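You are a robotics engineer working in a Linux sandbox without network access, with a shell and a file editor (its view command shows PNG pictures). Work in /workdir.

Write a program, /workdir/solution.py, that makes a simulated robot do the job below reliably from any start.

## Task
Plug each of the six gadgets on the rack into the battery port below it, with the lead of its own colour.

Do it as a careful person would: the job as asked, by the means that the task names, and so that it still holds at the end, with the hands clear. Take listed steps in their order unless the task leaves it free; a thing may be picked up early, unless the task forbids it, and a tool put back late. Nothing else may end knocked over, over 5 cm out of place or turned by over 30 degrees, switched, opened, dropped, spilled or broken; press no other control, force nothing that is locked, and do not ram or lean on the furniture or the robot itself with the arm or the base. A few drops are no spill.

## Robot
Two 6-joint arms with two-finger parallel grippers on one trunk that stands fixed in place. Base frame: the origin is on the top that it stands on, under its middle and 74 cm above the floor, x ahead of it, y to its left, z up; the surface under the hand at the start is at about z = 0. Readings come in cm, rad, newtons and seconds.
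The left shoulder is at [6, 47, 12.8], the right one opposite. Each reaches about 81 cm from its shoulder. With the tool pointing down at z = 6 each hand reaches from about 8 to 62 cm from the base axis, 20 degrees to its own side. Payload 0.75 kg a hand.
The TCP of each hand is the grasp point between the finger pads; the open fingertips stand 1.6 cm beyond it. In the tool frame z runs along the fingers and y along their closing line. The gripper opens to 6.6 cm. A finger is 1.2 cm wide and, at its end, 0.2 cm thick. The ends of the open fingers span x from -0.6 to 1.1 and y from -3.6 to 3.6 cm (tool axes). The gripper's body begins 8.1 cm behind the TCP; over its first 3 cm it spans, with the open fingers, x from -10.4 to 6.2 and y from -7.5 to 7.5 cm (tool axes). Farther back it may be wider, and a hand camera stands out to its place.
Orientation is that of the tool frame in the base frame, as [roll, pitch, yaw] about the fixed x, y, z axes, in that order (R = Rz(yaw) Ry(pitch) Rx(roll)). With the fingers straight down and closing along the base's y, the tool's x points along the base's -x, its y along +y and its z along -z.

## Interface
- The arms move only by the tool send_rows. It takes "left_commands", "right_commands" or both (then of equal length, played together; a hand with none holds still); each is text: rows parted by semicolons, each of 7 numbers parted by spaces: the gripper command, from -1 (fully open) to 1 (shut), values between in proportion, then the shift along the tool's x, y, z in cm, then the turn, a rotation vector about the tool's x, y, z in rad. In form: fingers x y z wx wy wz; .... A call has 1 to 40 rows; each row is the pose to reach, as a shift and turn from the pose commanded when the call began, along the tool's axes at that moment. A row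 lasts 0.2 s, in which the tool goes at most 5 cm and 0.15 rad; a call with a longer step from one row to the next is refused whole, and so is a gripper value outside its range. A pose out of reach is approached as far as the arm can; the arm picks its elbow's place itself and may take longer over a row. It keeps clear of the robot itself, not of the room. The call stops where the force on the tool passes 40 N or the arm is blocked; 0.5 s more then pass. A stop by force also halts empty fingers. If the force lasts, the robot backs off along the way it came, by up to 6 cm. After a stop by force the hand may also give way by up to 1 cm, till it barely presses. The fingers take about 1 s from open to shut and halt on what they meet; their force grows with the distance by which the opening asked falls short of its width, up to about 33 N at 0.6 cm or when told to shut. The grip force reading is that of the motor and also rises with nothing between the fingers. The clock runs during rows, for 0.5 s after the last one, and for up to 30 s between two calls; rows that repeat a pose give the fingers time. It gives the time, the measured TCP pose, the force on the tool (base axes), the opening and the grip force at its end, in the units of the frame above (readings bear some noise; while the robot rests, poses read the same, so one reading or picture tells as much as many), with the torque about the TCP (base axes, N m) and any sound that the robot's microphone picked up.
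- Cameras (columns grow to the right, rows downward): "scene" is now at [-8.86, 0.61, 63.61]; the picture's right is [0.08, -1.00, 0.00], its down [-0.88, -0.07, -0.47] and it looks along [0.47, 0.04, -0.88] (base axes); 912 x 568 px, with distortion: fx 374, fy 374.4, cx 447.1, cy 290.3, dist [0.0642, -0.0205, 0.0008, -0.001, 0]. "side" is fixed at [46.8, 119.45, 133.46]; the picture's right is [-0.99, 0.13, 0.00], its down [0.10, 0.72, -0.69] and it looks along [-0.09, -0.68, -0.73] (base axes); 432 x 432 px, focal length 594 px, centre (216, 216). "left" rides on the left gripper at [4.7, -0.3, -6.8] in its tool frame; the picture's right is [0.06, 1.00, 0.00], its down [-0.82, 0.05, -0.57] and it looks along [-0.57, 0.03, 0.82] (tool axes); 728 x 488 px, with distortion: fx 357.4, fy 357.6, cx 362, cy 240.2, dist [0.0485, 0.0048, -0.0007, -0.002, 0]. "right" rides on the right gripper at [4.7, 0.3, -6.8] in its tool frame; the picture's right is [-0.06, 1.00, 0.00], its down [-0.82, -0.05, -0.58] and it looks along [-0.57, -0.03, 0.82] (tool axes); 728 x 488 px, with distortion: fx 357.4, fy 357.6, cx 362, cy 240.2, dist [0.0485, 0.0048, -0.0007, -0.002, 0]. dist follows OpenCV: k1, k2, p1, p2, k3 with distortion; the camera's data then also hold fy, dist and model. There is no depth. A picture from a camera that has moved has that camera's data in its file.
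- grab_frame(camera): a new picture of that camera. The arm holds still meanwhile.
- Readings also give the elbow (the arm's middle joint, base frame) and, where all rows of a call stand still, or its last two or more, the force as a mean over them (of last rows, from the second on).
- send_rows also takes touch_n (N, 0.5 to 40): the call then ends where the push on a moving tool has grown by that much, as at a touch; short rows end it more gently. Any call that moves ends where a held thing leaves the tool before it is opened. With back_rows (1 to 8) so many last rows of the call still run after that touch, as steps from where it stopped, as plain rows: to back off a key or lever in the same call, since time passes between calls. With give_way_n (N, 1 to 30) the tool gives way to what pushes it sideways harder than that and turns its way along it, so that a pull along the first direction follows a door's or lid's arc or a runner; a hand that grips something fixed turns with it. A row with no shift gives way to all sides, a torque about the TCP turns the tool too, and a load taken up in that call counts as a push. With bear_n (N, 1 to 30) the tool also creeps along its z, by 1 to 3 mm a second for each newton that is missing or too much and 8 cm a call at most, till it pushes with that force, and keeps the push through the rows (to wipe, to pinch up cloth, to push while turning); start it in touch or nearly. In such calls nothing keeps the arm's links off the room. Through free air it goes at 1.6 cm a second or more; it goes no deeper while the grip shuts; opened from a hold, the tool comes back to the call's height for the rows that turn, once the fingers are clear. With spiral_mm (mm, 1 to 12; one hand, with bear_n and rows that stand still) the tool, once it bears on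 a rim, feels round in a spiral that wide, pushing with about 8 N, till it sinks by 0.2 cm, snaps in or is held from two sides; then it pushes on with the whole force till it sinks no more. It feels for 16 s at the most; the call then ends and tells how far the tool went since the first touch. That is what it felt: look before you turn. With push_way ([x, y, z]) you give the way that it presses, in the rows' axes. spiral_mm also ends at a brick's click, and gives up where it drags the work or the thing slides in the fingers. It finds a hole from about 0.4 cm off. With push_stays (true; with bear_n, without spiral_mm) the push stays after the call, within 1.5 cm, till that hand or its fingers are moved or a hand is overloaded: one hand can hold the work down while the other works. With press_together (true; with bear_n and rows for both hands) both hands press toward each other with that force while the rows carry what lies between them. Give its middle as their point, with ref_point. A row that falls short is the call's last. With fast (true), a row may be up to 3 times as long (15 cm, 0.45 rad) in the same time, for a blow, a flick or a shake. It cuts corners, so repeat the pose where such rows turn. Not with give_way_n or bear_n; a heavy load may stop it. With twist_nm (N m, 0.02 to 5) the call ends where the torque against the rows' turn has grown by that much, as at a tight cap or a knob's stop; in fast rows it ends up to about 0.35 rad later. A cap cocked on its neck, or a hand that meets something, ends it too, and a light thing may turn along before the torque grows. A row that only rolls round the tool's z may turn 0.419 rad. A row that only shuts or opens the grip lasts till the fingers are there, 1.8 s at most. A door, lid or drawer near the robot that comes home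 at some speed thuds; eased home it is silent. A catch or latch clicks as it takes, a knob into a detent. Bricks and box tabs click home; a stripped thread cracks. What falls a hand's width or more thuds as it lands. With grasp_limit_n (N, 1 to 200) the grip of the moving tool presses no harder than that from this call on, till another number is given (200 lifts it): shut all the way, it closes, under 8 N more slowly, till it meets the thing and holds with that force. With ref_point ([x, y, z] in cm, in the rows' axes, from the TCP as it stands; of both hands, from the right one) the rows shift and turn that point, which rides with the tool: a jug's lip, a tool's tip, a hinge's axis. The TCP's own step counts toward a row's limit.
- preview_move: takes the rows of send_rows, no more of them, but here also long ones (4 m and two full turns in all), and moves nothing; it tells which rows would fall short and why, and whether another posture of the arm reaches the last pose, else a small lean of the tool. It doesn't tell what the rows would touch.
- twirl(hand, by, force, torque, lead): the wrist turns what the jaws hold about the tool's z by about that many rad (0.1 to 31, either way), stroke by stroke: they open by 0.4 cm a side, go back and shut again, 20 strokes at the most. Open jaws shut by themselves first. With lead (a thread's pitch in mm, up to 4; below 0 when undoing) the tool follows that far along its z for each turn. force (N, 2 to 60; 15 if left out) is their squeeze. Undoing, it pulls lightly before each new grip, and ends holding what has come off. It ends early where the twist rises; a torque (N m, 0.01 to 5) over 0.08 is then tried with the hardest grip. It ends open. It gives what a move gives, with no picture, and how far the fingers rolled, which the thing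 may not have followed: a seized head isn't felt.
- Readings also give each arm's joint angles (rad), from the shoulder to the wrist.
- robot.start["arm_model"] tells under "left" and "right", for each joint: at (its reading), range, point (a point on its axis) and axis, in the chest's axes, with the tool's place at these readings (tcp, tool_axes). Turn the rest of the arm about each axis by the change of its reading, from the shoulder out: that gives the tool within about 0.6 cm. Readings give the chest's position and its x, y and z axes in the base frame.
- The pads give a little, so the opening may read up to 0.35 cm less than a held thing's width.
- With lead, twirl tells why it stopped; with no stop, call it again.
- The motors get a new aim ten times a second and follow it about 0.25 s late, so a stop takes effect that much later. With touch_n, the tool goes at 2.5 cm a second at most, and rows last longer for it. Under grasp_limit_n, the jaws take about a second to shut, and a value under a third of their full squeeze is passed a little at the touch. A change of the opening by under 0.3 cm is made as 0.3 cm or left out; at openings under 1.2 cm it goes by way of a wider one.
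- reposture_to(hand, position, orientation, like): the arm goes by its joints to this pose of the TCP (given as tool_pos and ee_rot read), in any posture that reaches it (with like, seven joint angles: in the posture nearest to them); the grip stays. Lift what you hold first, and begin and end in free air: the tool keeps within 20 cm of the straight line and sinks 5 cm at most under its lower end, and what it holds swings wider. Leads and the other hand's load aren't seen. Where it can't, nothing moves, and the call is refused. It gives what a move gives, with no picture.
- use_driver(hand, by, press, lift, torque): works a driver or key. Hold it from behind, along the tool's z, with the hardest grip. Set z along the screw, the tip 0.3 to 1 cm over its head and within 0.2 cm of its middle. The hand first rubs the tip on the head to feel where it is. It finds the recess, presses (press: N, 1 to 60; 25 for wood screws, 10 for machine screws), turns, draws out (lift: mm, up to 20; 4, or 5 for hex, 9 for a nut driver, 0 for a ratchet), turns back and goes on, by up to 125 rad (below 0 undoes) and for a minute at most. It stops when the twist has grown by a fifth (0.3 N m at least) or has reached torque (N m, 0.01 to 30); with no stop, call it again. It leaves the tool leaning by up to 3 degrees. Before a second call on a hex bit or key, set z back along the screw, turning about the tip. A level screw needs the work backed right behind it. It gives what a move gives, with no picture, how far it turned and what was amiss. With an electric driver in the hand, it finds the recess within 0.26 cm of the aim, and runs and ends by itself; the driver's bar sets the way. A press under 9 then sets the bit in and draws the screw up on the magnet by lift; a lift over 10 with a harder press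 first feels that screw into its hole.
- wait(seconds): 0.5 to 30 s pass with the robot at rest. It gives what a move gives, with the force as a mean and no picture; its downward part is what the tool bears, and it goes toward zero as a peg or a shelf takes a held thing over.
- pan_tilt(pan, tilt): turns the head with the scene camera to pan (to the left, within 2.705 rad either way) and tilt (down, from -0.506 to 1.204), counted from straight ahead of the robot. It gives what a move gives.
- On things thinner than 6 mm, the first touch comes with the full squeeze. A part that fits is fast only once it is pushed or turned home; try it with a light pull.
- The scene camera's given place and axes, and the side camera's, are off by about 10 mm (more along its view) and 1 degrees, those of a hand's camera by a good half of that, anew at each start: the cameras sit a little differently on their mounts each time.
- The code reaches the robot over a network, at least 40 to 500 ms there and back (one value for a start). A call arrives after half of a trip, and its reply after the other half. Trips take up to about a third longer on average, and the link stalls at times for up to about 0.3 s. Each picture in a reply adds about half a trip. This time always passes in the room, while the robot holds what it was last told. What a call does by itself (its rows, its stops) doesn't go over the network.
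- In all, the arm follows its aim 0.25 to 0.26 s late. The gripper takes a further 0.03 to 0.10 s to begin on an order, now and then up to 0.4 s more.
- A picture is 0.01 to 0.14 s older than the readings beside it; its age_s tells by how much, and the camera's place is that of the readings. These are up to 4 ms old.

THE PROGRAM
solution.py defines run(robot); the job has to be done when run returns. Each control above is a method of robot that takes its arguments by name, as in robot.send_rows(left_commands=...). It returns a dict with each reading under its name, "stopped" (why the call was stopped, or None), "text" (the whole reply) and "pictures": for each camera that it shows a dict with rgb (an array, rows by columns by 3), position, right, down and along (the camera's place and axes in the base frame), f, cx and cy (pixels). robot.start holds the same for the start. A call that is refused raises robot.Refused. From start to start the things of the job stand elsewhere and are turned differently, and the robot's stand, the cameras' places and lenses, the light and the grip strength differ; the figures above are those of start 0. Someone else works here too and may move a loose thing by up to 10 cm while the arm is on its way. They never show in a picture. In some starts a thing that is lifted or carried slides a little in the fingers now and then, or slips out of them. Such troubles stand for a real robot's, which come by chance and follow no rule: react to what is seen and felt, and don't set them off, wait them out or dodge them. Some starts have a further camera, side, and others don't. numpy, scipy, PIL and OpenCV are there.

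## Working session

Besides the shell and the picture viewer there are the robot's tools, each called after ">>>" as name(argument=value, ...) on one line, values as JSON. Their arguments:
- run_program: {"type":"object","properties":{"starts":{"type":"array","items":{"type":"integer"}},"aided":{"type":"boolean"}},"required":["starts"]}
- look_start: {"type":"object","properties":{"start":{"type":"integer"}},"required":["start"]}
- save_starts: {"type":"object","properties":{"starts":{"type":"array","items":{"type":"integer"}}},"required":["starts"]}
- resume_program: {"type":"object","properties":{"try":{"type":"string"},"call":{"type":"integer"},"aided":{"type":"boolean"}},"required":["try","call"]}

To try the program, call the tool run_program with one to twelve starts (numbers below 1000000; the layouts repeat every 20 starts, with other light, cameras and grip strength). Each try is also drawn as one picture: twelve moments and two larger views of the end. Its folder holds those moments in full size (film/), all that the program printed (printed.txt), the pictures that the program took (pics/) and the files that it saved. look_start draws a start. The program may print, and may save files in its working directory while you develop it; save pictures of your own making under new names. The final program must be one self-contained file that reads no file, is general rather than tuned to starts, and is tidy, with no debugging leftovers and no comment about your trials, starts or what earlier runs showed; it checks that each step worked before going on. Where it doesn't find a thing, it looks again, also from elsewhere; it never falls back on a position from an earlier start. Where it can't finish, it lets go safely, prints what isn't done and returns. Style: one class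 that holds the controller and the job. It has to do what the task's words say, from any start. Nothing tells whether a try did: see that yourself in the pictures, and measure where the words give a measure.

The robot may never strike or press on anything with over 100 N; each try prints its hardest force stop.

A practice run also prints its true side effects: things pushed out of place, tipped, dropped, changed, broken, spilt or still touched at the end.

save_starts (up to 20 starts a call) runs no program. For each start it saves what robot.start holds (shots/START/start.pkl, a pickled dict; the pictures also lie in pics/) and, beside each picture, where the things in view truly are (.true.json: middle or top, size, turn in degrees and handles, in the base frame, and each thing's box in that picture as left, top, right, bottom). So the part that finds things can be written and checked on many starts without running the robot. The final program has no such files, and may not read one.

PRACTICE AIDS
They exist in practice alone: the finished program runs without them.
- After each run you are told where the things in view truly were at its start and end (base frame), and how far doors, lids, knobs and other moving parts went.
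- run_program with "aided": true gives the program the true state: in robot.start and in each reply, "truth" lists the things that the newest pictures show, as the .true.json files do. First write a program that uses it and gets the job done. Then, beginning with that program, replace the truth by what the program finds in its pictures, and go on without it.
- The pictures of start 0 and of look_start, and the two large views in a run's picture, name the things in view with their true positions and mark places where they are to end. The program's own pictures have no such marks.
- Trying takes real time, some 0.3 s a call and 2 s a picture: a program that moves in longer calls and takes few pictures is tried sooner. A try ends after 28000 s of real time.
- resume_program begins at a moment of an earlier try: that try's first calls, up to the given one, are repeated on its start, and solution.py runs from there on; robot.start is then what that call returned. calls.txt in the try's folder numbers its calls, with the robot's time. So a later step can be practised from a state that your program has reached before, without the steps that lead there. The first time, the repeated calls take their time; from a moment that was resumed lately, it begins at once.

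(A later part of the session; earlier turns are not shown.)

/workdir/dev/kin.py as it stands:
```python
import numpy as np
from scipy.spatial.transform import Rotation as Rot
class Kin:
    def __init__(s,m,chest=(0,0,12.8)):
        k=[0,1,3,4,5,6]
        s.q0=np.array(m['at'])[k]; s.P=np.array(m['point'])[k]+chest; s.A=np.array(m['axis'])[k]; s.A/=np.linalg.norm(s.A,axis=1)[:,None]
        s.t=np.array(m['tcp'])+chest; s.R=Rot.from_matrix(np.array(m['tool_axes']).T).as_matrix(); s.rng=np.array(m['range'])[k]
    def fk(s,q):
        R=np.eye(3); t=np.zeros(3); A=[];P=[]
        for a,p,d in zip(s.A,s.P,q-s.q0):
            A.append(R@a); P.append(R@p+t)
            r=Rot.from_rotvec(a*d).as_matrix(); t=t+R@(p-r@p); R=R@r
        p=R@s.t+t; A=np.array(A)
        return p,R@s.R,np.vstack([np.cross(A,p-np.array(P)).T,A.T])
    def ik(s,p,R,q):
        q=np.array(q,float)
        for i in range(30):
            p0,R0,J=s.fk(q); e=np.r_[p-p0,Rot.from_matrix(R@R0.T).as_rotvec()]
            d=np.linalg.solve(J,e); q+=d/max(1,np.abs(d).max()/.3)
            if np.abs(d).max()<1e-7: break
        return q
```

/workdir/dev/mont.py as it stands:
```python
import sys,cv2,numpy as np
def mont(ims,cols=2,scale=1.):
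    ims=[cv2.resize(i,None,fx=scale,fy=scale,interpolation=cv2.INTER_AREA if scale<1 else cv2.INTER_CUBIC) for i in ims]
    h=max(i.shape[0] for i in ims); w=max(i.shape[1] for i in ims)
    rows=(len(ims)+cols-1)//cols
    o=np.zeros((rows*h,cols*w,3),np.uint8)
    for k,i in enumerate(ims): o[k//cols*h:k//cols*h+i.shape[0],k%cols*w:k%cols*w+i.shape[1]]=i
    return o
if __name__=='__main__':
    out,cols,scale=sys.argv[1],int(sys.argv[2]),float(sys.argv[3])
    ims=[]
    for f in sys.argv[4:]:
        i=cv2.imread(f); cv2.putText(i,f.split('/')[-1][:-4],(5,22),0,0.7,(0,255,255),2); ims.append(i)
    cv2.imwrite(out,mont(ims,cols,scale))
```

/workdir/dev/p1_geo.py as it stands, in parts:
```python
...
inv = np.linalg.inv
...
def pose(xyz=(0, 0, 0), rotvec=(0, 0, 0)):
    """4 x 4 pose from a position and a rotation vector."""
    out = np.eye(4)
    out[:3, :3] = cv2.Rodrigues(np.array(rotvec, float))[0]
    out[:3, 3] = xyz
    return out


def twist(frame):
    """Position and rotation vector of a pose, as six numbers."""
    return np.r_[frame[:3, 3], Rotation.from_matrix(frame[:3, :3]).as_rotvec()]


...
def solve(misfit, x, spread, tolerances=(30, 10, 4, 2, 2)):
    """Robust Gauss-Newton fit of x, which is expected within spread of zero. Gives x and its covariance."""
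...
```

```bash
cd /workdir; cat > dev/cal2.py <<'E'
import sys; sys.path.insert(0,'dev')
from p1_geo import *
from kin import Kin
import pickle
np.set_printoptions(precision=2,suppress=True,linewidth=190)
PS=pickle.load(open('dev/poses2.pkl','rb'))
for o in PS: o[3][:3,3]=(o[3][:3,3]-[0,18.22,2.5])*1.0059+[0,18.3,2.5]
for name,sp in (('toolrot',[9,9,.5,1,.001,.02,.02,.003,.003,.001,.5,.5,.5,.06,.06,.06]),('both',[9,9,.5,1,.001,.03,.03,.05,.05,.001,.5,.5,.5,.06,.06,.06])):
 print(name)
 for s in (0,3,8,11):
  for h in('left','right'):
    K=Kin(pickle.load(open(f'shots/{s}/start.pkl','rb'))['arm_model'][h]); O=[p for p in PS if p[0]==s and p[2]==h]
    Q=[];M=[]
    for o in O:
        r=o[5]; T=pose(r[h+'_tool_pos'],Rotation.from_euler('xyz',r[h+'_ee_rot']).as_rotvec()); Q.append(K.ik(T[:3,3],T[:3,:3],np.array(r[h+'_joint angles'])[[0,1,3,4,5,6]])); M.append(inv(T)@o[4])
    def F(q):
        p,R,_=K.fk(q); T=pose(p); T[:3,:3]=R; return T
    r0=twist(O[0][4]@inv(O[0][3]))
    def f(x):
        W=inv(pose([r0[0]+x[0],r0[1]+x[1],x[2]],[0,0,x[3]])); m=pose(x[10:13],x[13:16])@M[0]; out=[]
        for q,o in zip(Q,O):
            A=W@F(q+x[4:10]); B=o[3]@inv(m)
            out.append(np.r_[B[:3,3]-A[:3,3],twist(B@inv(A))[3:]]/[.1,.1,.1,.003,.003,.003])
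        return np.array(out)
    x,C=solve(f,np.zeros(16),sp)
    e=f(x)*[.1,.1,.1,.172,.172,.172]
    print(s,h,len(O),'rack',np.r_[r0[:2]+x[:2],x[2]],round(x[3]*57.3,1),'dq',np.degrees(x[5:9]),'mount',x[10:13],np.degrees(x[13:]),'res',e.std(0))
E
python3 dev/cal2.py
```

```text
toolrot
0 left 10 rack [36.42  0.25  0.75] -0.2 dq [-0.03 -0.15 -2.22 -0.11] mount [ 0.47 -0.59 -1.02] [-0.46 -2.27 -0.06] res [0.14 0.09 0.07 0.67 0.29 0.59]
0 right 6 rack [34.97 -0.13  0.37] -1.8 dq [-0.19  0.94  0.06  0.34] mount [0.58 0.03 0.21] [ 1.49 -0.73  4.32] res [0.11 0.04 0.06 0.06 0.3  0.29]
3 left 11 rack [30.2   2.57  0.61] 0.9 dq [ 0.74 -0.14 -1.87  0.11] mount [-0.32  0.31  1.31] [-0.26 -2.13  1.3 ] res [0.05 0.03 0.05 0.56 0.17 0.44]
3 right 6 rack [29.34  2.26  0.56] 0.6 dq [-0.08  0.24  0.16  0.09] mount [-0.01  0.13  1.19] [ 0.55 -0.06  0.82] res [0.05 0.05 0.03 0.09 0.16 0.08]
8 left 7 rack [34.5  -2.18  1.22] 2.8 dq [-0.13 -0.88 -0.59 -0.42] mount [-0.13 -0.33 -0.19] [ 0.03 -0.25  4.01] res [0.05 0.09 0.07 0.2  0.19 0.26]
8 right 2 rack [33.67 -1.96  0.52] 6.2 dq [ 0.62 -0.31  0.14 -0.15] mount [ 0.59 -0.41 -0.08] [-2.41  0.2   2.49] res [0.15 0.05 0.11 0.06 0.25 0.31]
11 left 6 rack [25.22 -6.04  0.45] -5.5 dq [ 0.41 -0.8   0.21 -0.15] mount [ 0.75 -0.12 -0.45] [ 0.68 -0.04  3.75] res [0.05 0.08 0.05 0.11 0.12 0.13]
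11 right 6 rack [25.97 -6.18  0.46] -5.3 dq [ 0.37 -0.1  -0.84  0.02] mount [-0.56  0.34  0.18] [ 0.26 -2.65 -5.32] res [0.08 0.11 0.07 0.87 0.24 0.89]
both
0 left 10 rack [36.7   0.25  0.75] -0.8 dq [ 0.35 -0.23 -4.13 -0.73] mount [ 0.61 -0.26 -1.07] [-0.35 -0.81 -0.52] res [0.07 0.06 0.06 0.14 0.06 0.07]
0 right 6 rack [34.77 -0.03  0.83] -1.5 dq [-0.16 -0.37  0.6   2.26] mount [0.83 0.08 0.13] [ 0.71 -0.97  3.34] res [0.05 0.03 0.03 0.11 0.1  0.08]
3 left 11 rack [30.5   2.64  0.73] 0.6 dq [ 0.92 -0.36 -3.41  0.07] mount [-0.14  0.52  1.3 ] [-0.08 -0.84  1.07] res [0.07 0.07 0.05 0.15 0.11 0.15]
3 right 6 rack [29.25  2.25  0.62] 0.7 dq [-0.07  0.14  0.54  0.51] mount [-0.04  0.21  1.13] [ 0.23 -0.32  0.41] res [0.04 0.05 0.04 0.09 0.1  0.09]
8 left 7 rack [34.63 -2.06  0.81] 2.5 dq [ 0.07 -0.39 -1.14 -1.51] mount [-0.1  -0.   -0.09] [-0.15  0.16  3.76] res [0.06 0.08 0.03 0.1  0.05 0.13]
8 right 2 rack [33.83 -1.64  0.28] 3.9 dq [ 1.03 -0.    1.32 -1.75] mount [ 0.15 -0.37  0.04] [-0.29 -0.43  3.53] res [0.07 0.02 0.04 0.08 0.03 0.02]
11 left 6 rack [25.26 -5.98  0.33] -5.2 dq [ 0.28 -0.38  0.43 -0.78] mount [ 0.66 -0.07 -0.44] [ 0.13 -0.24  3.52] res [0.05 0.06 0.03 0.1  0.09 0.14]
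11 right 6 rack [26.31 -6.03  0.64] -5.0 dq [ 0.36 -0.89 -3.51  0.22] mount [0.06 0.16 0.46] [ 0.08 -0.43 -4.18] res [0.04 0.03 0.04 0.16 0.09 0.1 ]
```

```bash
cd /workdir; cat > /tmp/t.py <<'E'
import sys; sys.path.insert(0,'dev')
import pickle,numpy as np,cv2
from mont import mont
ims=[]
for s in (0,3,11):
    L=pickle.load(open(f'runs/004_start{s}/log.pkl','rb'))
    for h in('left','right'):
        a=np.mean([d['pic']['rgb'][::-1,::-1,::-1] for d in L if d['cam']==h and d['tag']=='rack'],0)
        a=(255*(a/255)**.6).astype(np.uint8)[170:370,170:560]
        ims.append(a)
cv2.imwrite('/tmp/m0.png',mont(ims,2,2))
E
python3 /tmp/t.py
```

```text
(no output)
```

View /tmp/m0.png

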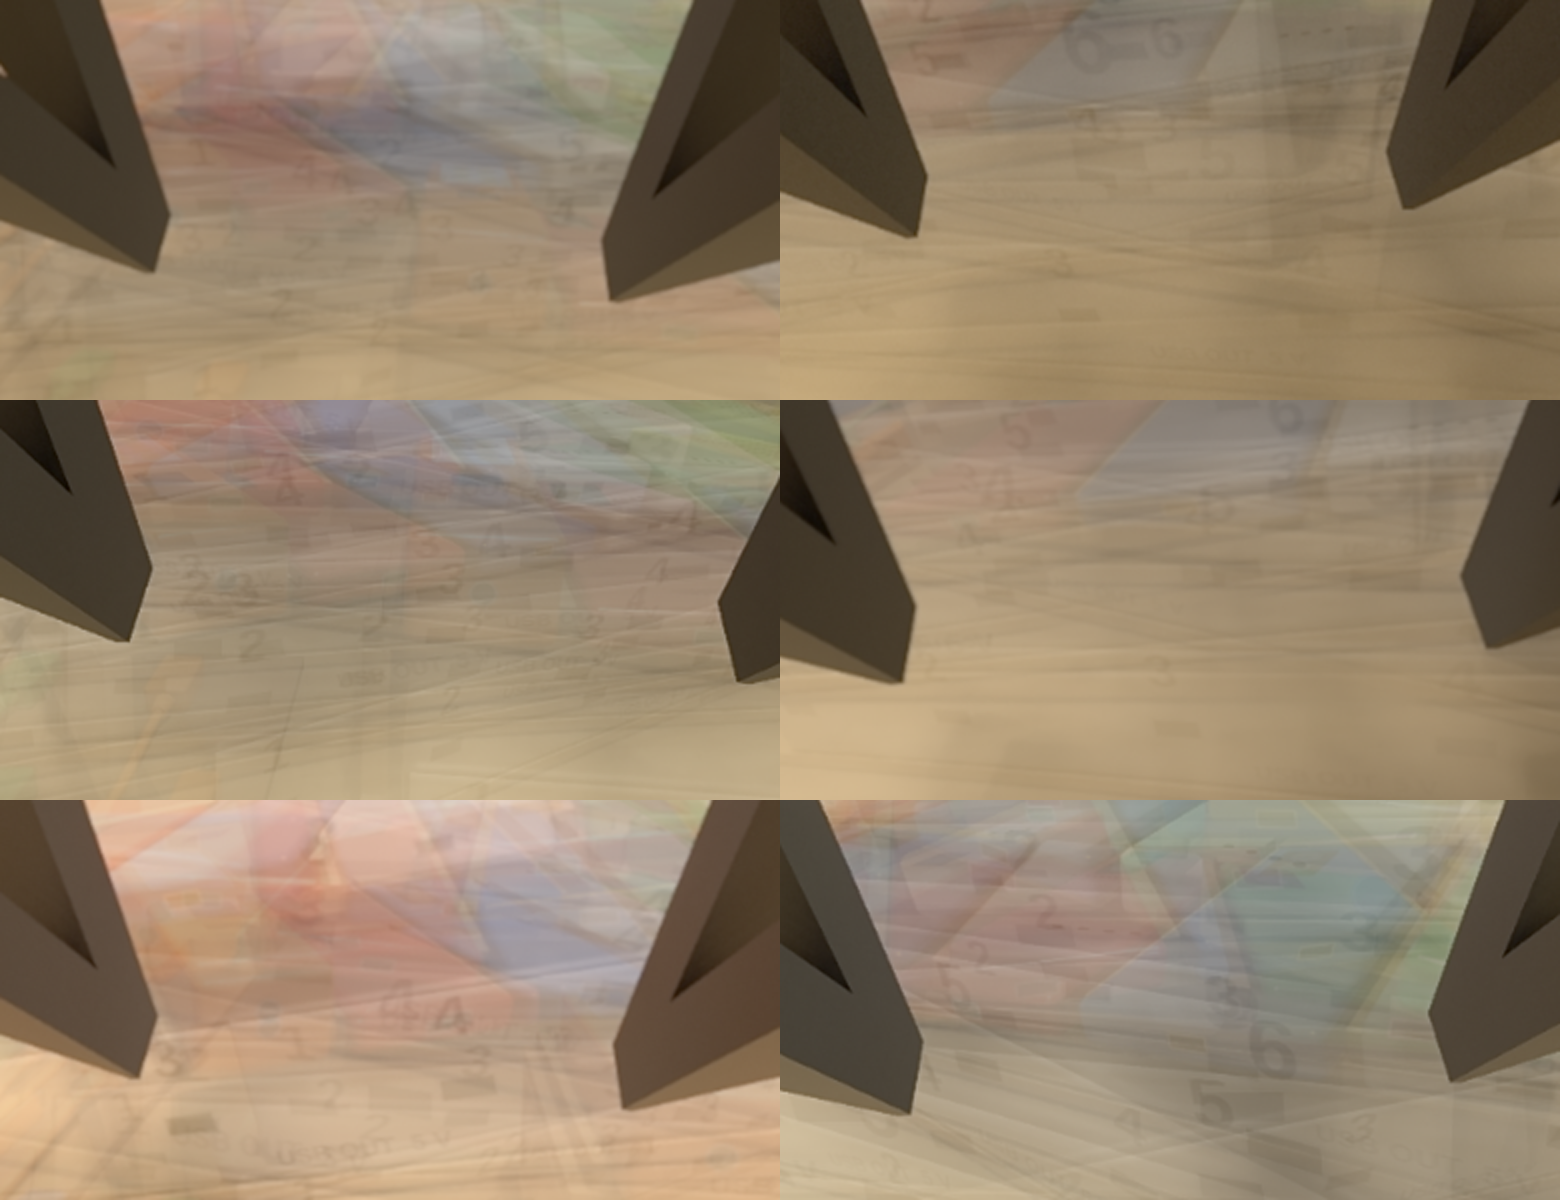

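```bash
cd /workdir; ls; ls dev runs; wc -l dev/*.py solution.py
```

```text
dev
pics
runs
shots
show_truth.py
solution.py
start0
dev:
an1.py
av.pkl
avg.py
ba0.py
ba1.py
cal1.py
cal2.py
col.py
kin.py
mont.py
p1_geo.py
poses2.pkl
rack0.py
showlog.py
xbase.py
zoom.py

runs:
002_start0
003_start0
004_start0
004_start11
004_start3
004_start8
   15 dev/an1.py
   28 dev/avg.py
   46 dev/ba0.py
   30 dev/ba1.py
   24 dev/cal1.py
   27 dev/cal2.py
   32 dev/col.py
   21 dev/kin.py
   14 dev/mont.py
   75 dev/p1_geo.py
  112 dev/rack0.py
   12 dev/showlog.py
   38 dev/xbase.py
   13 dev/zoom.py
   62 solution.py
  549 total
```

```bash
cd /workdir/dev; cat xbase.py; echo ------; cat kin.py; echo ------; cat p1_geo.py
```

```text
import numpy as np, pickle, time, os
from scipy.spatial.transform import Rotation as Rot
def tool_R(yaw=0., tilt=0., roll=0.):
    """fingers down, camera behind; tilt>0 points fingers forward"""
    return (Rot.from_euler('z',yaw)*Rot.from_euler('x',roll)*Rot.from_euler('y',-tilt)).as_matrix()@np.diag([-1.,1,-1])
class X:
    def __init__(s,robot):
        s.r=robot; s.last=robot.start; s.log=[]
        s.cmd={h:s.pose(h) for h in('left','right')}
        s.g={h:(-1. if s.last[h+'_width']>6 else 1.) for h in('left','right')}
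    def pose(s,h):
        return np.array(s.last[h+'_tool_pos'],float),Rot.from_euler('xyz',s.last[h+'_ee_rot']).as_matrix()
    def note(s,tag,h):
        p,R=s.pose(h); c,C=s.cmd[h]; l=s.last
        print(f"{tag} t={l['time_s']} {h} p={p.round(2)} err={(p-c).round(2)} rerr={np.degrees(Rot.from_matrix(R@C.T).as_rotvec()).round(1)} F={l[h+'_contact_force']} w={l[h+'_width']} gf={l[h+'_finger_force']} stop={l['stopped']} pics={list(l.get('pictures',{}))}")
    def move(s,h,p=None,R=None,g=None,v=3.,w=0.12,hold=0,tag='mv',**kw):
        p0,R0=s.cmd[h]
        p=p0 if p is None else np.array(p,float); R=R0 if R is None else R
        if g is not None: s.g[h]=g
        d=R0.T@(p-p0); rv=Rot.from_matrix(R0.T@R).as_rotvec()
        n=int(max(1,np.ceil(np.linalg.norm(d)/v),np.ceil(np.linalg.norm(rv)/w)))
        n=min(n,40-hold)
        fr=[(i+1)/n for i in range(n)]+[1]*hold
        rows=';'.join(' '.join(f'{x:.4f}' for x in [s.g[h],*(d*f),*(rv*f)]) for f in fr)
        s.last=s.r.send_rows(**{h+'_commands':rows},**kw)
        s.cmd[h]=(p,R); s.note(tag,h); s.rec(h,tag)
        return s.last
    def pic(s,c,tag=''):
        r=s.r.grab_frame(camera=c)
        d={k:v for k,v in r.items() if k!='pictures'}; d['pic']=r['pictures'][c]; d['cam']=c; d['tag']=tag
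        for k,v in s.last.items():
            if k!='pictures': d.setdefault(k,v)
        s.log.append(d); return r
    def save(s):
        pickle.dump(s.log,open('log.pkl','wb'))
    def rec(s,h,tag):
        d={k:v for k,v in s.last.items() if k not in('pictures','text')}; d['cmd']=s.cmd[h]; d['tag']=tag; d['hand']=h
        s.__dict__.setdefault('recs',[]).append(d); pickle.dump(s.recs,open('recs.pkl','wb'))
------
import numpy as np
from scipy.spatial.transform import Rotation as Rot
class Kin:
    def __init__(s,m,chest=(0,0,12.8)):
        k=[0,1,3,4,5,6]
        s.q0=np.array(m['at'])[k]; s.P=np.array(m['point'])[k]+chest; s.A=np.array(m['axis'])[k]; s.A/=np.linalg.norm(s.A,axis=1)[:,None]
        s.t=np.array(m['tcp'])+chest; s.R=Rot.from_matrix(np.array(m['tool_axes']).T).as_matrix(); s.rng=np.array(m['range'])[k]
    def fk(s,q):
        R=np.eye(3); t=np.zeros(3); A=[];P=[]
        for a,p,d in zip(s.A,s.P,q-s.q0):
            A.append(R@a); P.append(R@p+t)
            r=Rot.from_rotvec(a*d).as_matrix(); t=t+R@(p-r@p); R=R@r
        p=R@s.t+t; A=np.array(A)
        return p,R@s.R,np.vstack([np.cross(A,p-np.array(P)).T,A.T])
    def ik(s,p,R,q):
        q=np.array(q,float)
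        for i in range(30):
            p0,R0,J=s.fk(q); e=np.r_[p-p0,Rot.from_matrix(R@R0.T).as_rotvec()]
            d=np.linalg.solve(J,e); q+=d/max(1,np.abs(d).max()/.3)
            if np.abs(d).max()<1e-7: break
        return q
------
from types import SimpleNamespace

import cv2
import numpy as np
from scipy.optimize import least_squares
from scipy.spatial.transform import Rotation

inv = np.linalg.inv
norm = np.linalg.norm


def pose(xyz=(0, 0, 0), rotvec=(0, 0, 0)):
    """4 x 4 pose from a position and a rotation vector."""
    out = np.eye(4)
    out[:3, :3] = cv2.Rodrigues(np.array(rotvec, float))[0]
    out[:3, 3] = xyz
    return out


def twist(frame):
    """Position and rotation vector of a pose, as six numbers."""
    return np.r_[frame[:3, 3], Rotation.from_matrix(frame[:3, :3]).as_rotvec()]


def carry(frame, points):
    return np.asarray(points, float) @ frame[:3, :3].T + frame[:3, 3]


def make_view(picture):
    rgb = np.ascontiguousarray(picture['rgb'], np.float32)
    given = pose(picture['position'])
    given[:3, :3] = Rotation.from_matrix(np.c_[picture['right'], picture['down'], picture['along']]).as_matrix()
    return SimpleNamespace(rgb=rgb, given=given, pose=given, f=np.array([picture['f'], picture.get('fy', picture['f'])]),
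                           centre=np.array([picture['cx'], picture['cy']]), dist=np.array(picture.get('dist', np.zeros(5)), float),
                           wood=np.array([0.19, 0.35]))


def project(view, points, camera=None):
    """Pixels of points given in the frame in which the camera has the given pose."""
    q = carry(inv(view.pose if camera is None else camera), points)
    x, y = np.moveaxis(np.clip(q[..., :2] / np.maximum(q[..., 2:], 1e-3), -1.6, 1.6), -1, 0)
    k1, k2, p1, p2, k3 = view.dist
    r = x * x + y * y
    s = 1 + r * (k1 + r * (k2 + r * k3))
    return np.stack([x * s + 2 * p1 * x * y + p2 * (r + 2 * x * x),
                     y * s + 2 * p2 * x * y + p1 * (r + 2 * y * y)], -1) * view.f + view.centre


def rays(view, pixels):
    """Directions, in the camera's axes, in which pixels look."""
    q = (np.array(pixels, float).reshape(-1, 1, 2) - view.centre) / view.f
    q = cv2.undistortPoints(q, np.eye(3), view.dist)[:, 0]
    return np.c_[q, np.ones(len(q))]


def sample(image, pixels):
    """Image values at a 2-D array of pixels; zero outside the picture."""
    return cv2.remap(image, pixels.astype(np.float32), None, cv2.INTER_LINEAR)


def inside(view, pixels, margin=1):
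    return np.all((pixels >= margin) & (pixels <= np.array(view.rgb.shape[1::-1]) - 1 - margin), -1)


def solve(misfit, x, spread, tolerances=(30, 10, 4, 2, 2)):
    """Robust Gauss-Newton fit of x, which is expected within spread of zero. Gives x and its covariance."""
    x = np.array(x, float)
    prior = np.diag(1 / np.square(spread))
    for tolerance in tolerances:
        r = misfit(x)
        slope = np.stack([(misfit(x + step) - r).ravel() / 1e-5 for step in np.eye(len(x)) * 1e-5], 1)
        weight = np.repeat(1 / (1 + np.mean(r.reshape(len(r), -1) ** 2, 1) / tolerance ** 2), r.size // len(r))
        covariance = inv(slope.T * weight @ slope + prior)
        x -= covariance @ (slope.T @ (weight * r.ravel()) + prior @ x)
    return x, covariance
```

```bash
cd /workdir/dev; cat rack0.py; echo ------; cat cal2.py
```

```text
import sys; sys.path.insert(0,'/workdir/dev')
from p1_geo import *
CH=dict(orange=(.68,.87),red=(1.1,.1),blue=(-.47,-.54),white=(.02,.05),green=(-.8,.58),yellow=(.15,1.25))
PY=[18.22,11.86,4.29,-2.96,-10.23,-17.37]; GZ=[8.6,7.55,7.55,7.75,7.5,8.25]
def chroma(rgb):
    l=np.log(rgb+15); return l[...,:2]-l[...,1:]
def score(view,c):
    rgb=cv2.GaussianBlur(view.rgb,(0,0),.8)
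    a=np.array(CH[c])-[.19,.35]; d=(chroma(rgb)-view.wood)/(a@a)
    s=np.clip((d@a-np.abs(d@[-a[1],a[0]])-.25)/.25,0,1)
    if c=='white': s*=np.clip((rgb[...,1]-50)/30,0,1)
    return s.astype(np.float32)
def coarse(view,span,yaws):
    """rack pose in the view's frame"""
    maps={c:cv2.GaussianBlur(score(view,c),(0,0),1.5) for c in CH if c!='white'}
    best=np.zeros(3)
    for sx,sy,step,ya in ((*span,1.5,yaws),(1.5,1.5,.3,np.arange(-.06,.061,.015))):
        G=np.stack(np.meshgrid(np.arange(-sx,sx+.01,step),np.arange(-sy,sy+.01,step),ya),-1).reshape(-1,3)+best
        tot=0
        for (c,_),y,z in zip(CH.items(),PY,GZ):
            if c=='white': continue
            w=2.1 if c=='orange' else 3.3; top=2*z-7.0
            P=[(x,y+dy,top,1) for x in(4,6.5,9) for dy in(-w+.5,0,w-.5)]+[(3.55,y+dy,7.4,1) for dy in(-w+.5,w-.5)]+[(3.55,y+dy,6.2,-.5) for dy in(-w+.5,0,w-.5)]+[(5,y+dy,top,-.5) for dy in(-w-.8,w+.8)]
            P=np.array(P); cs,sn=np.cos(G[:,2:]),np.sin(G[:,2:])
            W=np.stack([G[:,:1]+cs*P[:,0]-sn*P[:,1],G[:,1:2]+sn*P[:,0]+cs*P[:,1],P[:,2]+0*cs],-1)
            tot=tot+sample(maps[c],project(view,W))@P[:,3]/55
        best=G[np.argmax(tot)]
    return pose([*best[:2],0],[0,0,best[2]]),tot.max()
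RES=0.03
def flat(view,c,hw,hh,img=None):
    ny,nz=int(round(hw/RES)),int(round(hh/RES))
    Y,Z=np.meshgrid(-np.arange(-ny,ny+1)*RES,-np.arange(-nz,nz+1)*RES)
    uv=project(view,np.stack([0*Y,Y,Z],-1)+c)
    return sample(view.rgb.max(2) if img is None else img,uv)
def templ(kind):
    hw,hh={'A':(.95,.55),'C':(.75,.42),'R':(.6,.6)}[kind]
    ny,nz=int(round(hw/RES)),int(round(hh/RES))
    Y,Z=np.abs(np.meshgrid(np.arange(-ny,ny+1)*RES,np.arange(-nz,nz+1)*RES))
    d={'A':np.maximum(Y-.66,Z-.275),'C':np.maximum(Y-.475,Z-.18),'R':np.hypot(Y,Z)-.33}[kind]
    return np.clip(d/RES+.5,0,1).astype(np.float32)
MARKS={}
for i in range(6):
    MARKS[f'A{i+1}']=[np.array([0,PY[i],2.5]),templ('A')]
    MARKS[f'G{i+1}']=[np.array([3.55,PY[i],GZ[i]]),templ('R' if i in(0,5) else 'C')]
NUM=([(-36,31),(5,47),(5,-41),(-34,-41),(31,-41)],
[(-33,30),(-24,42),(-3,47),(18,41),(27,25),(18,6),(-20,-20),(-34,-41),(31,-41)],
[(-35,32),(-22,44),(-3,47),(17,41),(24,27),(13,10),(-10,4),(15,-3),(26,-20),(17,-37),(-4,-42),(-25,-38),(-37,-26)],
[(14,-42),(14,45),(5,45),(-40,-20),(33,-20)],
[(25,48),(-29,48),(-33,5),(0,14),(20,5),(28,-14),(19,-36),(-3,-43),(-24,-39),(-35,-27)],
[(24,37),(0,47),(-22,38),(-33,10),(-31,-20),(-20,-38),(0,-43),(20,-35),(26,-15),(19,5),(0,12),(-30,-2)])
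for i,st in enumerate(NUM):
    im=np.full((111,123),255,np.uint8); cv2.polylines(im,[np.array(st)*[1,-1]+[61,55]],False,0,16)
    MARKS[f'D{i+1}']=[np.array([0,PY[i],4.4]),cv2.resize(im,(41,37),interpolation=cv2.INTER_AREA).astype(np.float32)/255]
def match(view,span,thr=.8):
    out={}; img=view.rgb.max(2)
    for n,(c,t) in MARKS.items():
        if span>2 and (n[0]!='G' or n=='G4'): continue
        uv=project(view,c+np.array([[0,0,0],[0,1,0],[0,0,1]])*RES)
        if not inside(view,uv[0],5): continue
        px=norm(uv[1:]-uv[0],axis=1)
        tb=cv2.GaussianBlur(t,(0,0),1./px[0],sigmaY=1./px[1],borderType=cv2.BORDER_REPLICATE)
        k=int(span/RES)
        r=cv2.matchTemplate(flat(view,c,(t.shape[1]//2+k)*RES,(t.shape[0]//2+k)*RES,img),tb,cv2.TM_CCOEFF_NORMED)
        if span>2: r*=cv2.blur(flat(view,c,k*RES,k*RES,score(view,list(CH)[int(n[1])-1])),(70,30))>.5
        i,j=np.unravel_index(r.argmax(),r.shape)
        if r[i,j]<thr or not(0<i<2*k and 0<j<2*k): continue
        f=lambda a,b,c:.5*(a-c)/(a-2*b+c-1e-9)
        p=c-np.array([0,j-k+f(*r[i,j-1:j+2]),i-k+f(*r[i-1:i+2,j])])*RES
        out[n]=(project(view,p),r[i,j])
    return out
def fit(view,m,prior,sig):
    P=np.array([MARKS[n][0] for n in m]); uv=np.array([v[0] for v in m.values()])
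    f=lambda x:(project(view,P,prior@pose(x[:3],x[3:]))-uv)/.5
    x,_=solve(f,twist(inv(prior)@view.pose),sig,(100,30,10,4,2,2))
    view.pose=prior@pose(x[:3],x[3:])
    return norm(f(x),axis=1)*.5
def track(view,spans=(1.5,.6,.3),sig=np.array([1.5,1.5,1.5,.07,.07,.07]),thr=.8):
    prior=view.pose
    for sp in spans:
        m=match(view,sp,thr)
        if len(m)<1: return {},[]
        e=fit(view,m,prior,sig)
    return m,e
def draw(view,m,flip=True):
    im=view.rgb[:,:,::-1].astype(np.uint8).copy()
    for n,(c,_) in MARKS.items():
        cv2.circle(im,tuple(np.round(project(view,c)).astype(int)),2,(0,255,0) if n in m else (0,0,255),-1)
    return im[::-1,::-1].copy() if flip else im
if __name__=='__main__':
    import pickle,time
    from mont import mont
    out=[];bad=[];np.set_printoptions(suppress=True)
    for s in (0,3,8,11):
        L=pickle.load(open(f'runs/004_start{s}/log.pkl','rb'))
        v=make_view(L[0]['pic']); v.pose=inv(pose([33,0,0]))@v.given
        t=time.time(); T,sc=coarse(v,(15,21),np.arange(-.3,.31,.06)); v.pose=inv(T)@v.pose
        m,e=track(v,sig=np.array([1,1,1.5,.02,.02,.02]),thr=.7); P=np.array([MARKS[n][0] for n in m]); uv=np.array([q[0] for q in m.values()])
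        rk=lambda x:pose([33,0,0])@T@pose([x[0],x[1],0],[0,0,x[2]])
        x,_=solve(lambda x:(project(v,P,inv(rk(x))@v.given@pose(x[3:6],x[6:]))-uv)/.4,np.zeros(9),[9,9,1,.7,.7,2,.012,.012,.012]); rack=rk(x)
        print(s,sc,twist(pose([33,0,0])@T).round(3),twist(rack).round(3),len(m),np.round(e,1),time.time()-t)
        line=''
        for k,d in enumerate(L):
            if d['tag']!='rack': continue
            v=make_view(d['pic']); v.pose=inv(rack)@v.given
            m,e=track(v,(5,2,1,.4),thr=.75)
            ok=len(m)>=4 and max(e)<4
            line+=f' {len(m)}:{max(e,default=0):.1f}'
            if ok: out.append((s,k,d['cam'],v.pose))
            else: bad.append(draw(v,m))
        print(line)
    pickle.dump(out,open('/tmp/poses.pkl','wb'))
    if bad: cv2.imwrite('/tmp/m0.png',mont(bad[:12],4,.5))
------
import sys; sys.path.insert(0,'dev')
from p1_geo import *
from kin import Kin
import pickle
np.set_printoptions(precision=2,suppress=True,linewidth=190)
PS=pickle.load(open('dev/poses2.pkl','rb'))
for o in PS: o[3][:3,3]=(o[3][:3,3]-[0,18.22,2.5])*1.0059+[0,18.3,2.5]
for name,sp in (('toolrot',[9,9,.5,1,.001,.02,.02,.003,.003,.001,.5,.5,.5,.06,.06,.06]),('both',[9,9,.5,1,.001,.03,.03,.05,.05,.001,.5,.5,.5,.06,.06,.06])):
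 print(name)
 for s in (0,3,8,11):
  for h in('left','right'):
    K=Kin(pickle.load(open(f'shots/{s}/start.pkl','rb'))['arm_model'][h]); O=[p for p in PS if p[0]==s and p[2]==h]
    Q=[];M=[]
    for o in O:
        r=o[5]; T=pose(r[h+'_tool_pos'],Rotation.from_euler('xyz',r[h+'_ee_rot']).as_rotvec()); Q.append(K.ik(T[:3,3],T[:3,:3],np.array(r[h+'_joint angles'])[[0,1,3,4,5,6]])); M.append(inv(T)@o[4])
    def F(q):
        p,R,_=K.fk(q); T=pose(p); T[:3,:3]=R; return T
    r0=twist(O[0][4]@inv(O[0][3]))
    def f(x):
        W=inv(pose([r0[0]+x[0],r0[1]+x[1],x[2]],[0,0,x[3]])); m=pose(x[10:13],x[13:16])@M[0]; out=[]
        for q,o in zip(Q,O):
            A=W@F(q+x[4:10]); B=o[3]@inv(m)
            out.append(np.r_[B[:3,3]-A[:3,3],twist(B@inv(A))[3:]]/[.1,.1,.1,.003,.003,.003])
        return np.array(out)
    x,C=solve(f,np.zeros(16),sp)
    e=f(x)*[.1,.1,.1,.172,.172,.172]
    print(s,h,len(O),'rack',np.r_[r0[:2]+x[:2],x[2]],round(x[3]*57.3,1),'dq',np.degrees(x[5:9]),'mount',x[10:13],np.degrees(x[13:]),'res',e.std(0))
```

View /workdir/start0/pics/000_scene.png

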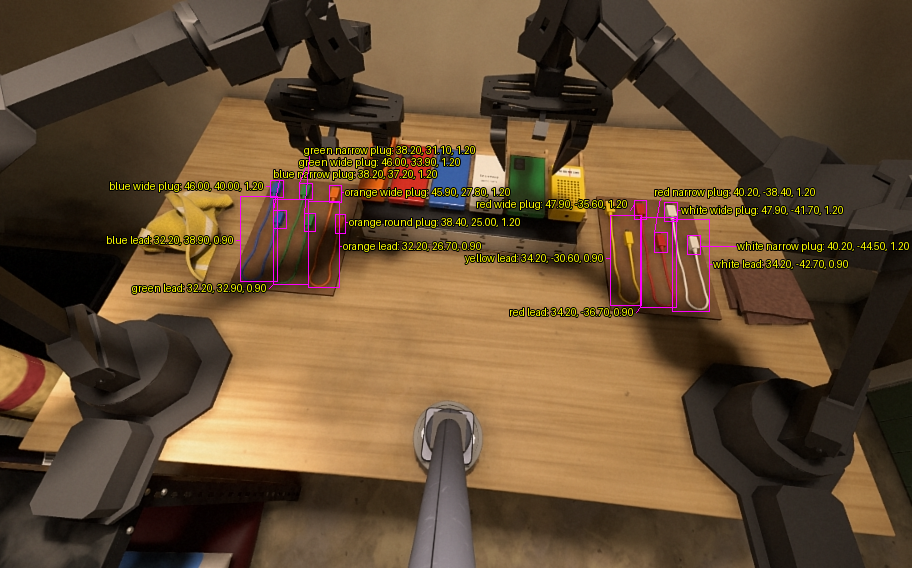

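```bash
cd /workdir; python3 dev/showlog.py runs/003_start0 /tmp/m0.png 2 1.0 "0,2,4,6,8,18"; cat dev/showlog.py dev/mont.py; python3 - <<'E'
import pickle
for r in ('002_start0','003_start0','004_start0'):
    L=pickle.load(open(f'runs/{r}/log.pkl','rb'))
    print(r,[(i,d['cam'][0],d['tag']) for i,d in enumerate(L)])
E
```

```text
import sys,cv2,pickle,numpy as np
sys.path.insert(0,'/workdir/dev')
from mont import mont
L=pickle.load(open(sys.argv[1]+'/log.pkl','rb'))
out,cols,scale=sys.argv[2],int(sys.argv[3]),float(sys.argv[4])
idx=eval(sys.argv[5]) if len(sys.argv)>5 else range(len(L))
ims=[]
for k in idx:
    i=L[k]['pic']['rgb'][:,:,::-1]
    if L[k]['cam'] in('left','right'): i=i[::-1,::-1]
    i=i.copy(); cv2.putText(i,f"{k} {L[k]['cam']} {L[k]['tag']}",(5,22),0,0.7,(0,255,255),2); ims.append(i)
cv2.imwrite(out,mont(ims,cols,scale))
import sys,cv2,numpy as np
def mont(ims,cols=2,scale=1.):
    ims=[cv2.resize(i,None,fx=scale,fy=scale,interpolation=cv2.INTER_AREA if scale<1 else cv2.INTER_CUBIC) for i in ims]
    h=max(i.shape[0] for i in ims); w=max(i.shape[1] for i in ims)
    rows=(len(ims)+cols-1)//cols
    o=np.zeros((rows*h,cols*w,3),np.uint8)
    for k,i in enumerate(ims): o[k//cols*h:k//cols*h+i.shape[0],k%cols*w:k%cols*w+i.shape[1]]=i
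    return o
if __name__=='__main__':
    out,cols,scale=sys.argv[1],int(sys.argv[2]),float(sys.argv[3])
    ims=[]
    for f in sys.argv[4:]:
        i=cv2.imread(f); cv2.putText(i,f.split('/')[-1][:-4],(5,22),0,0.7,(0,255,255),2); ims.append(i)
    cv2.imwrite(out,mont(ims,cols,scale))
002_start0 [(0, 's', ''), (1, 'l', ''), (2, 'r', ''), (3, 'l', ''), (4, 'l', ''), (5, 'l', ''), (6, 'l', ''), (7, 'l', ''), (8, 'l', ''), (9, 'l', ''), (10, 'l', ''), (11, 'l', ''), (12, 'l', ''), (13, 'r', ''), (14, 'r', ''), (15, 'r', ''), (16, 'r', ''), (17, 'r', ''), (18, 'r', '')]
003_start0 [(0, 'l', 'fing-1'), (1, 'l', 'fing0'), (2, 'l', 'fing0.5'), (3, 'l', 'fing1'), (4, 'l', ''), (5, 'l', ''), (6, 'l', ''), (7, 'l', ''), (8, 'l', ''), (9, 's', ''), (10, 's', ''), (11, 's', ''), (12, 's', ''), (13, 's', ''), (14, 's', ''), (15, 's', ''), (16, 's', ''), (17, 's', ''), (18, 'l', ''), (19, 'r', '')]
004_start0 [(0, 's', ''), (1, 'l', 'park'), (2, 'l', 'rack'), (3, 'l', 'rack'), (4, 'l', 'rack'), (5, 'l', 'rack'), (6, 'l', 'rack'), (7, 'l', 'rack'), (8, 'l', 'rack'), (9, 'l', 'rack'), (10, 'l', 'rack'), (11, 'l', 'rack'), (12, 'l', 'rack'), (13, 'l', 'rack'), (14, 'l', 'top'), (15, 'l', 'top'), (16, 'l', 'side'), (17, 'l', 'side'), (18, 'r', 'park'), (19, 'r', 'rack'), (20, 'r', 'rack'), (21, 'r', 'rack'), (22, 'r', 'rack'), (23, 'r', 'rack'), (24, 'r', 'rack'), (25, 'r', 'rack'), (26, 'r', 'rack'), (27, 'r', 'rack'), (28, 'r', 'rack'), (29, 'r', 'rack'), (30, 'r', 'rack'), (31, 'r', 'top'), (32, 'r', 'top'), (33, 'r', 'side'), (34, 'r', 'side')]
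```

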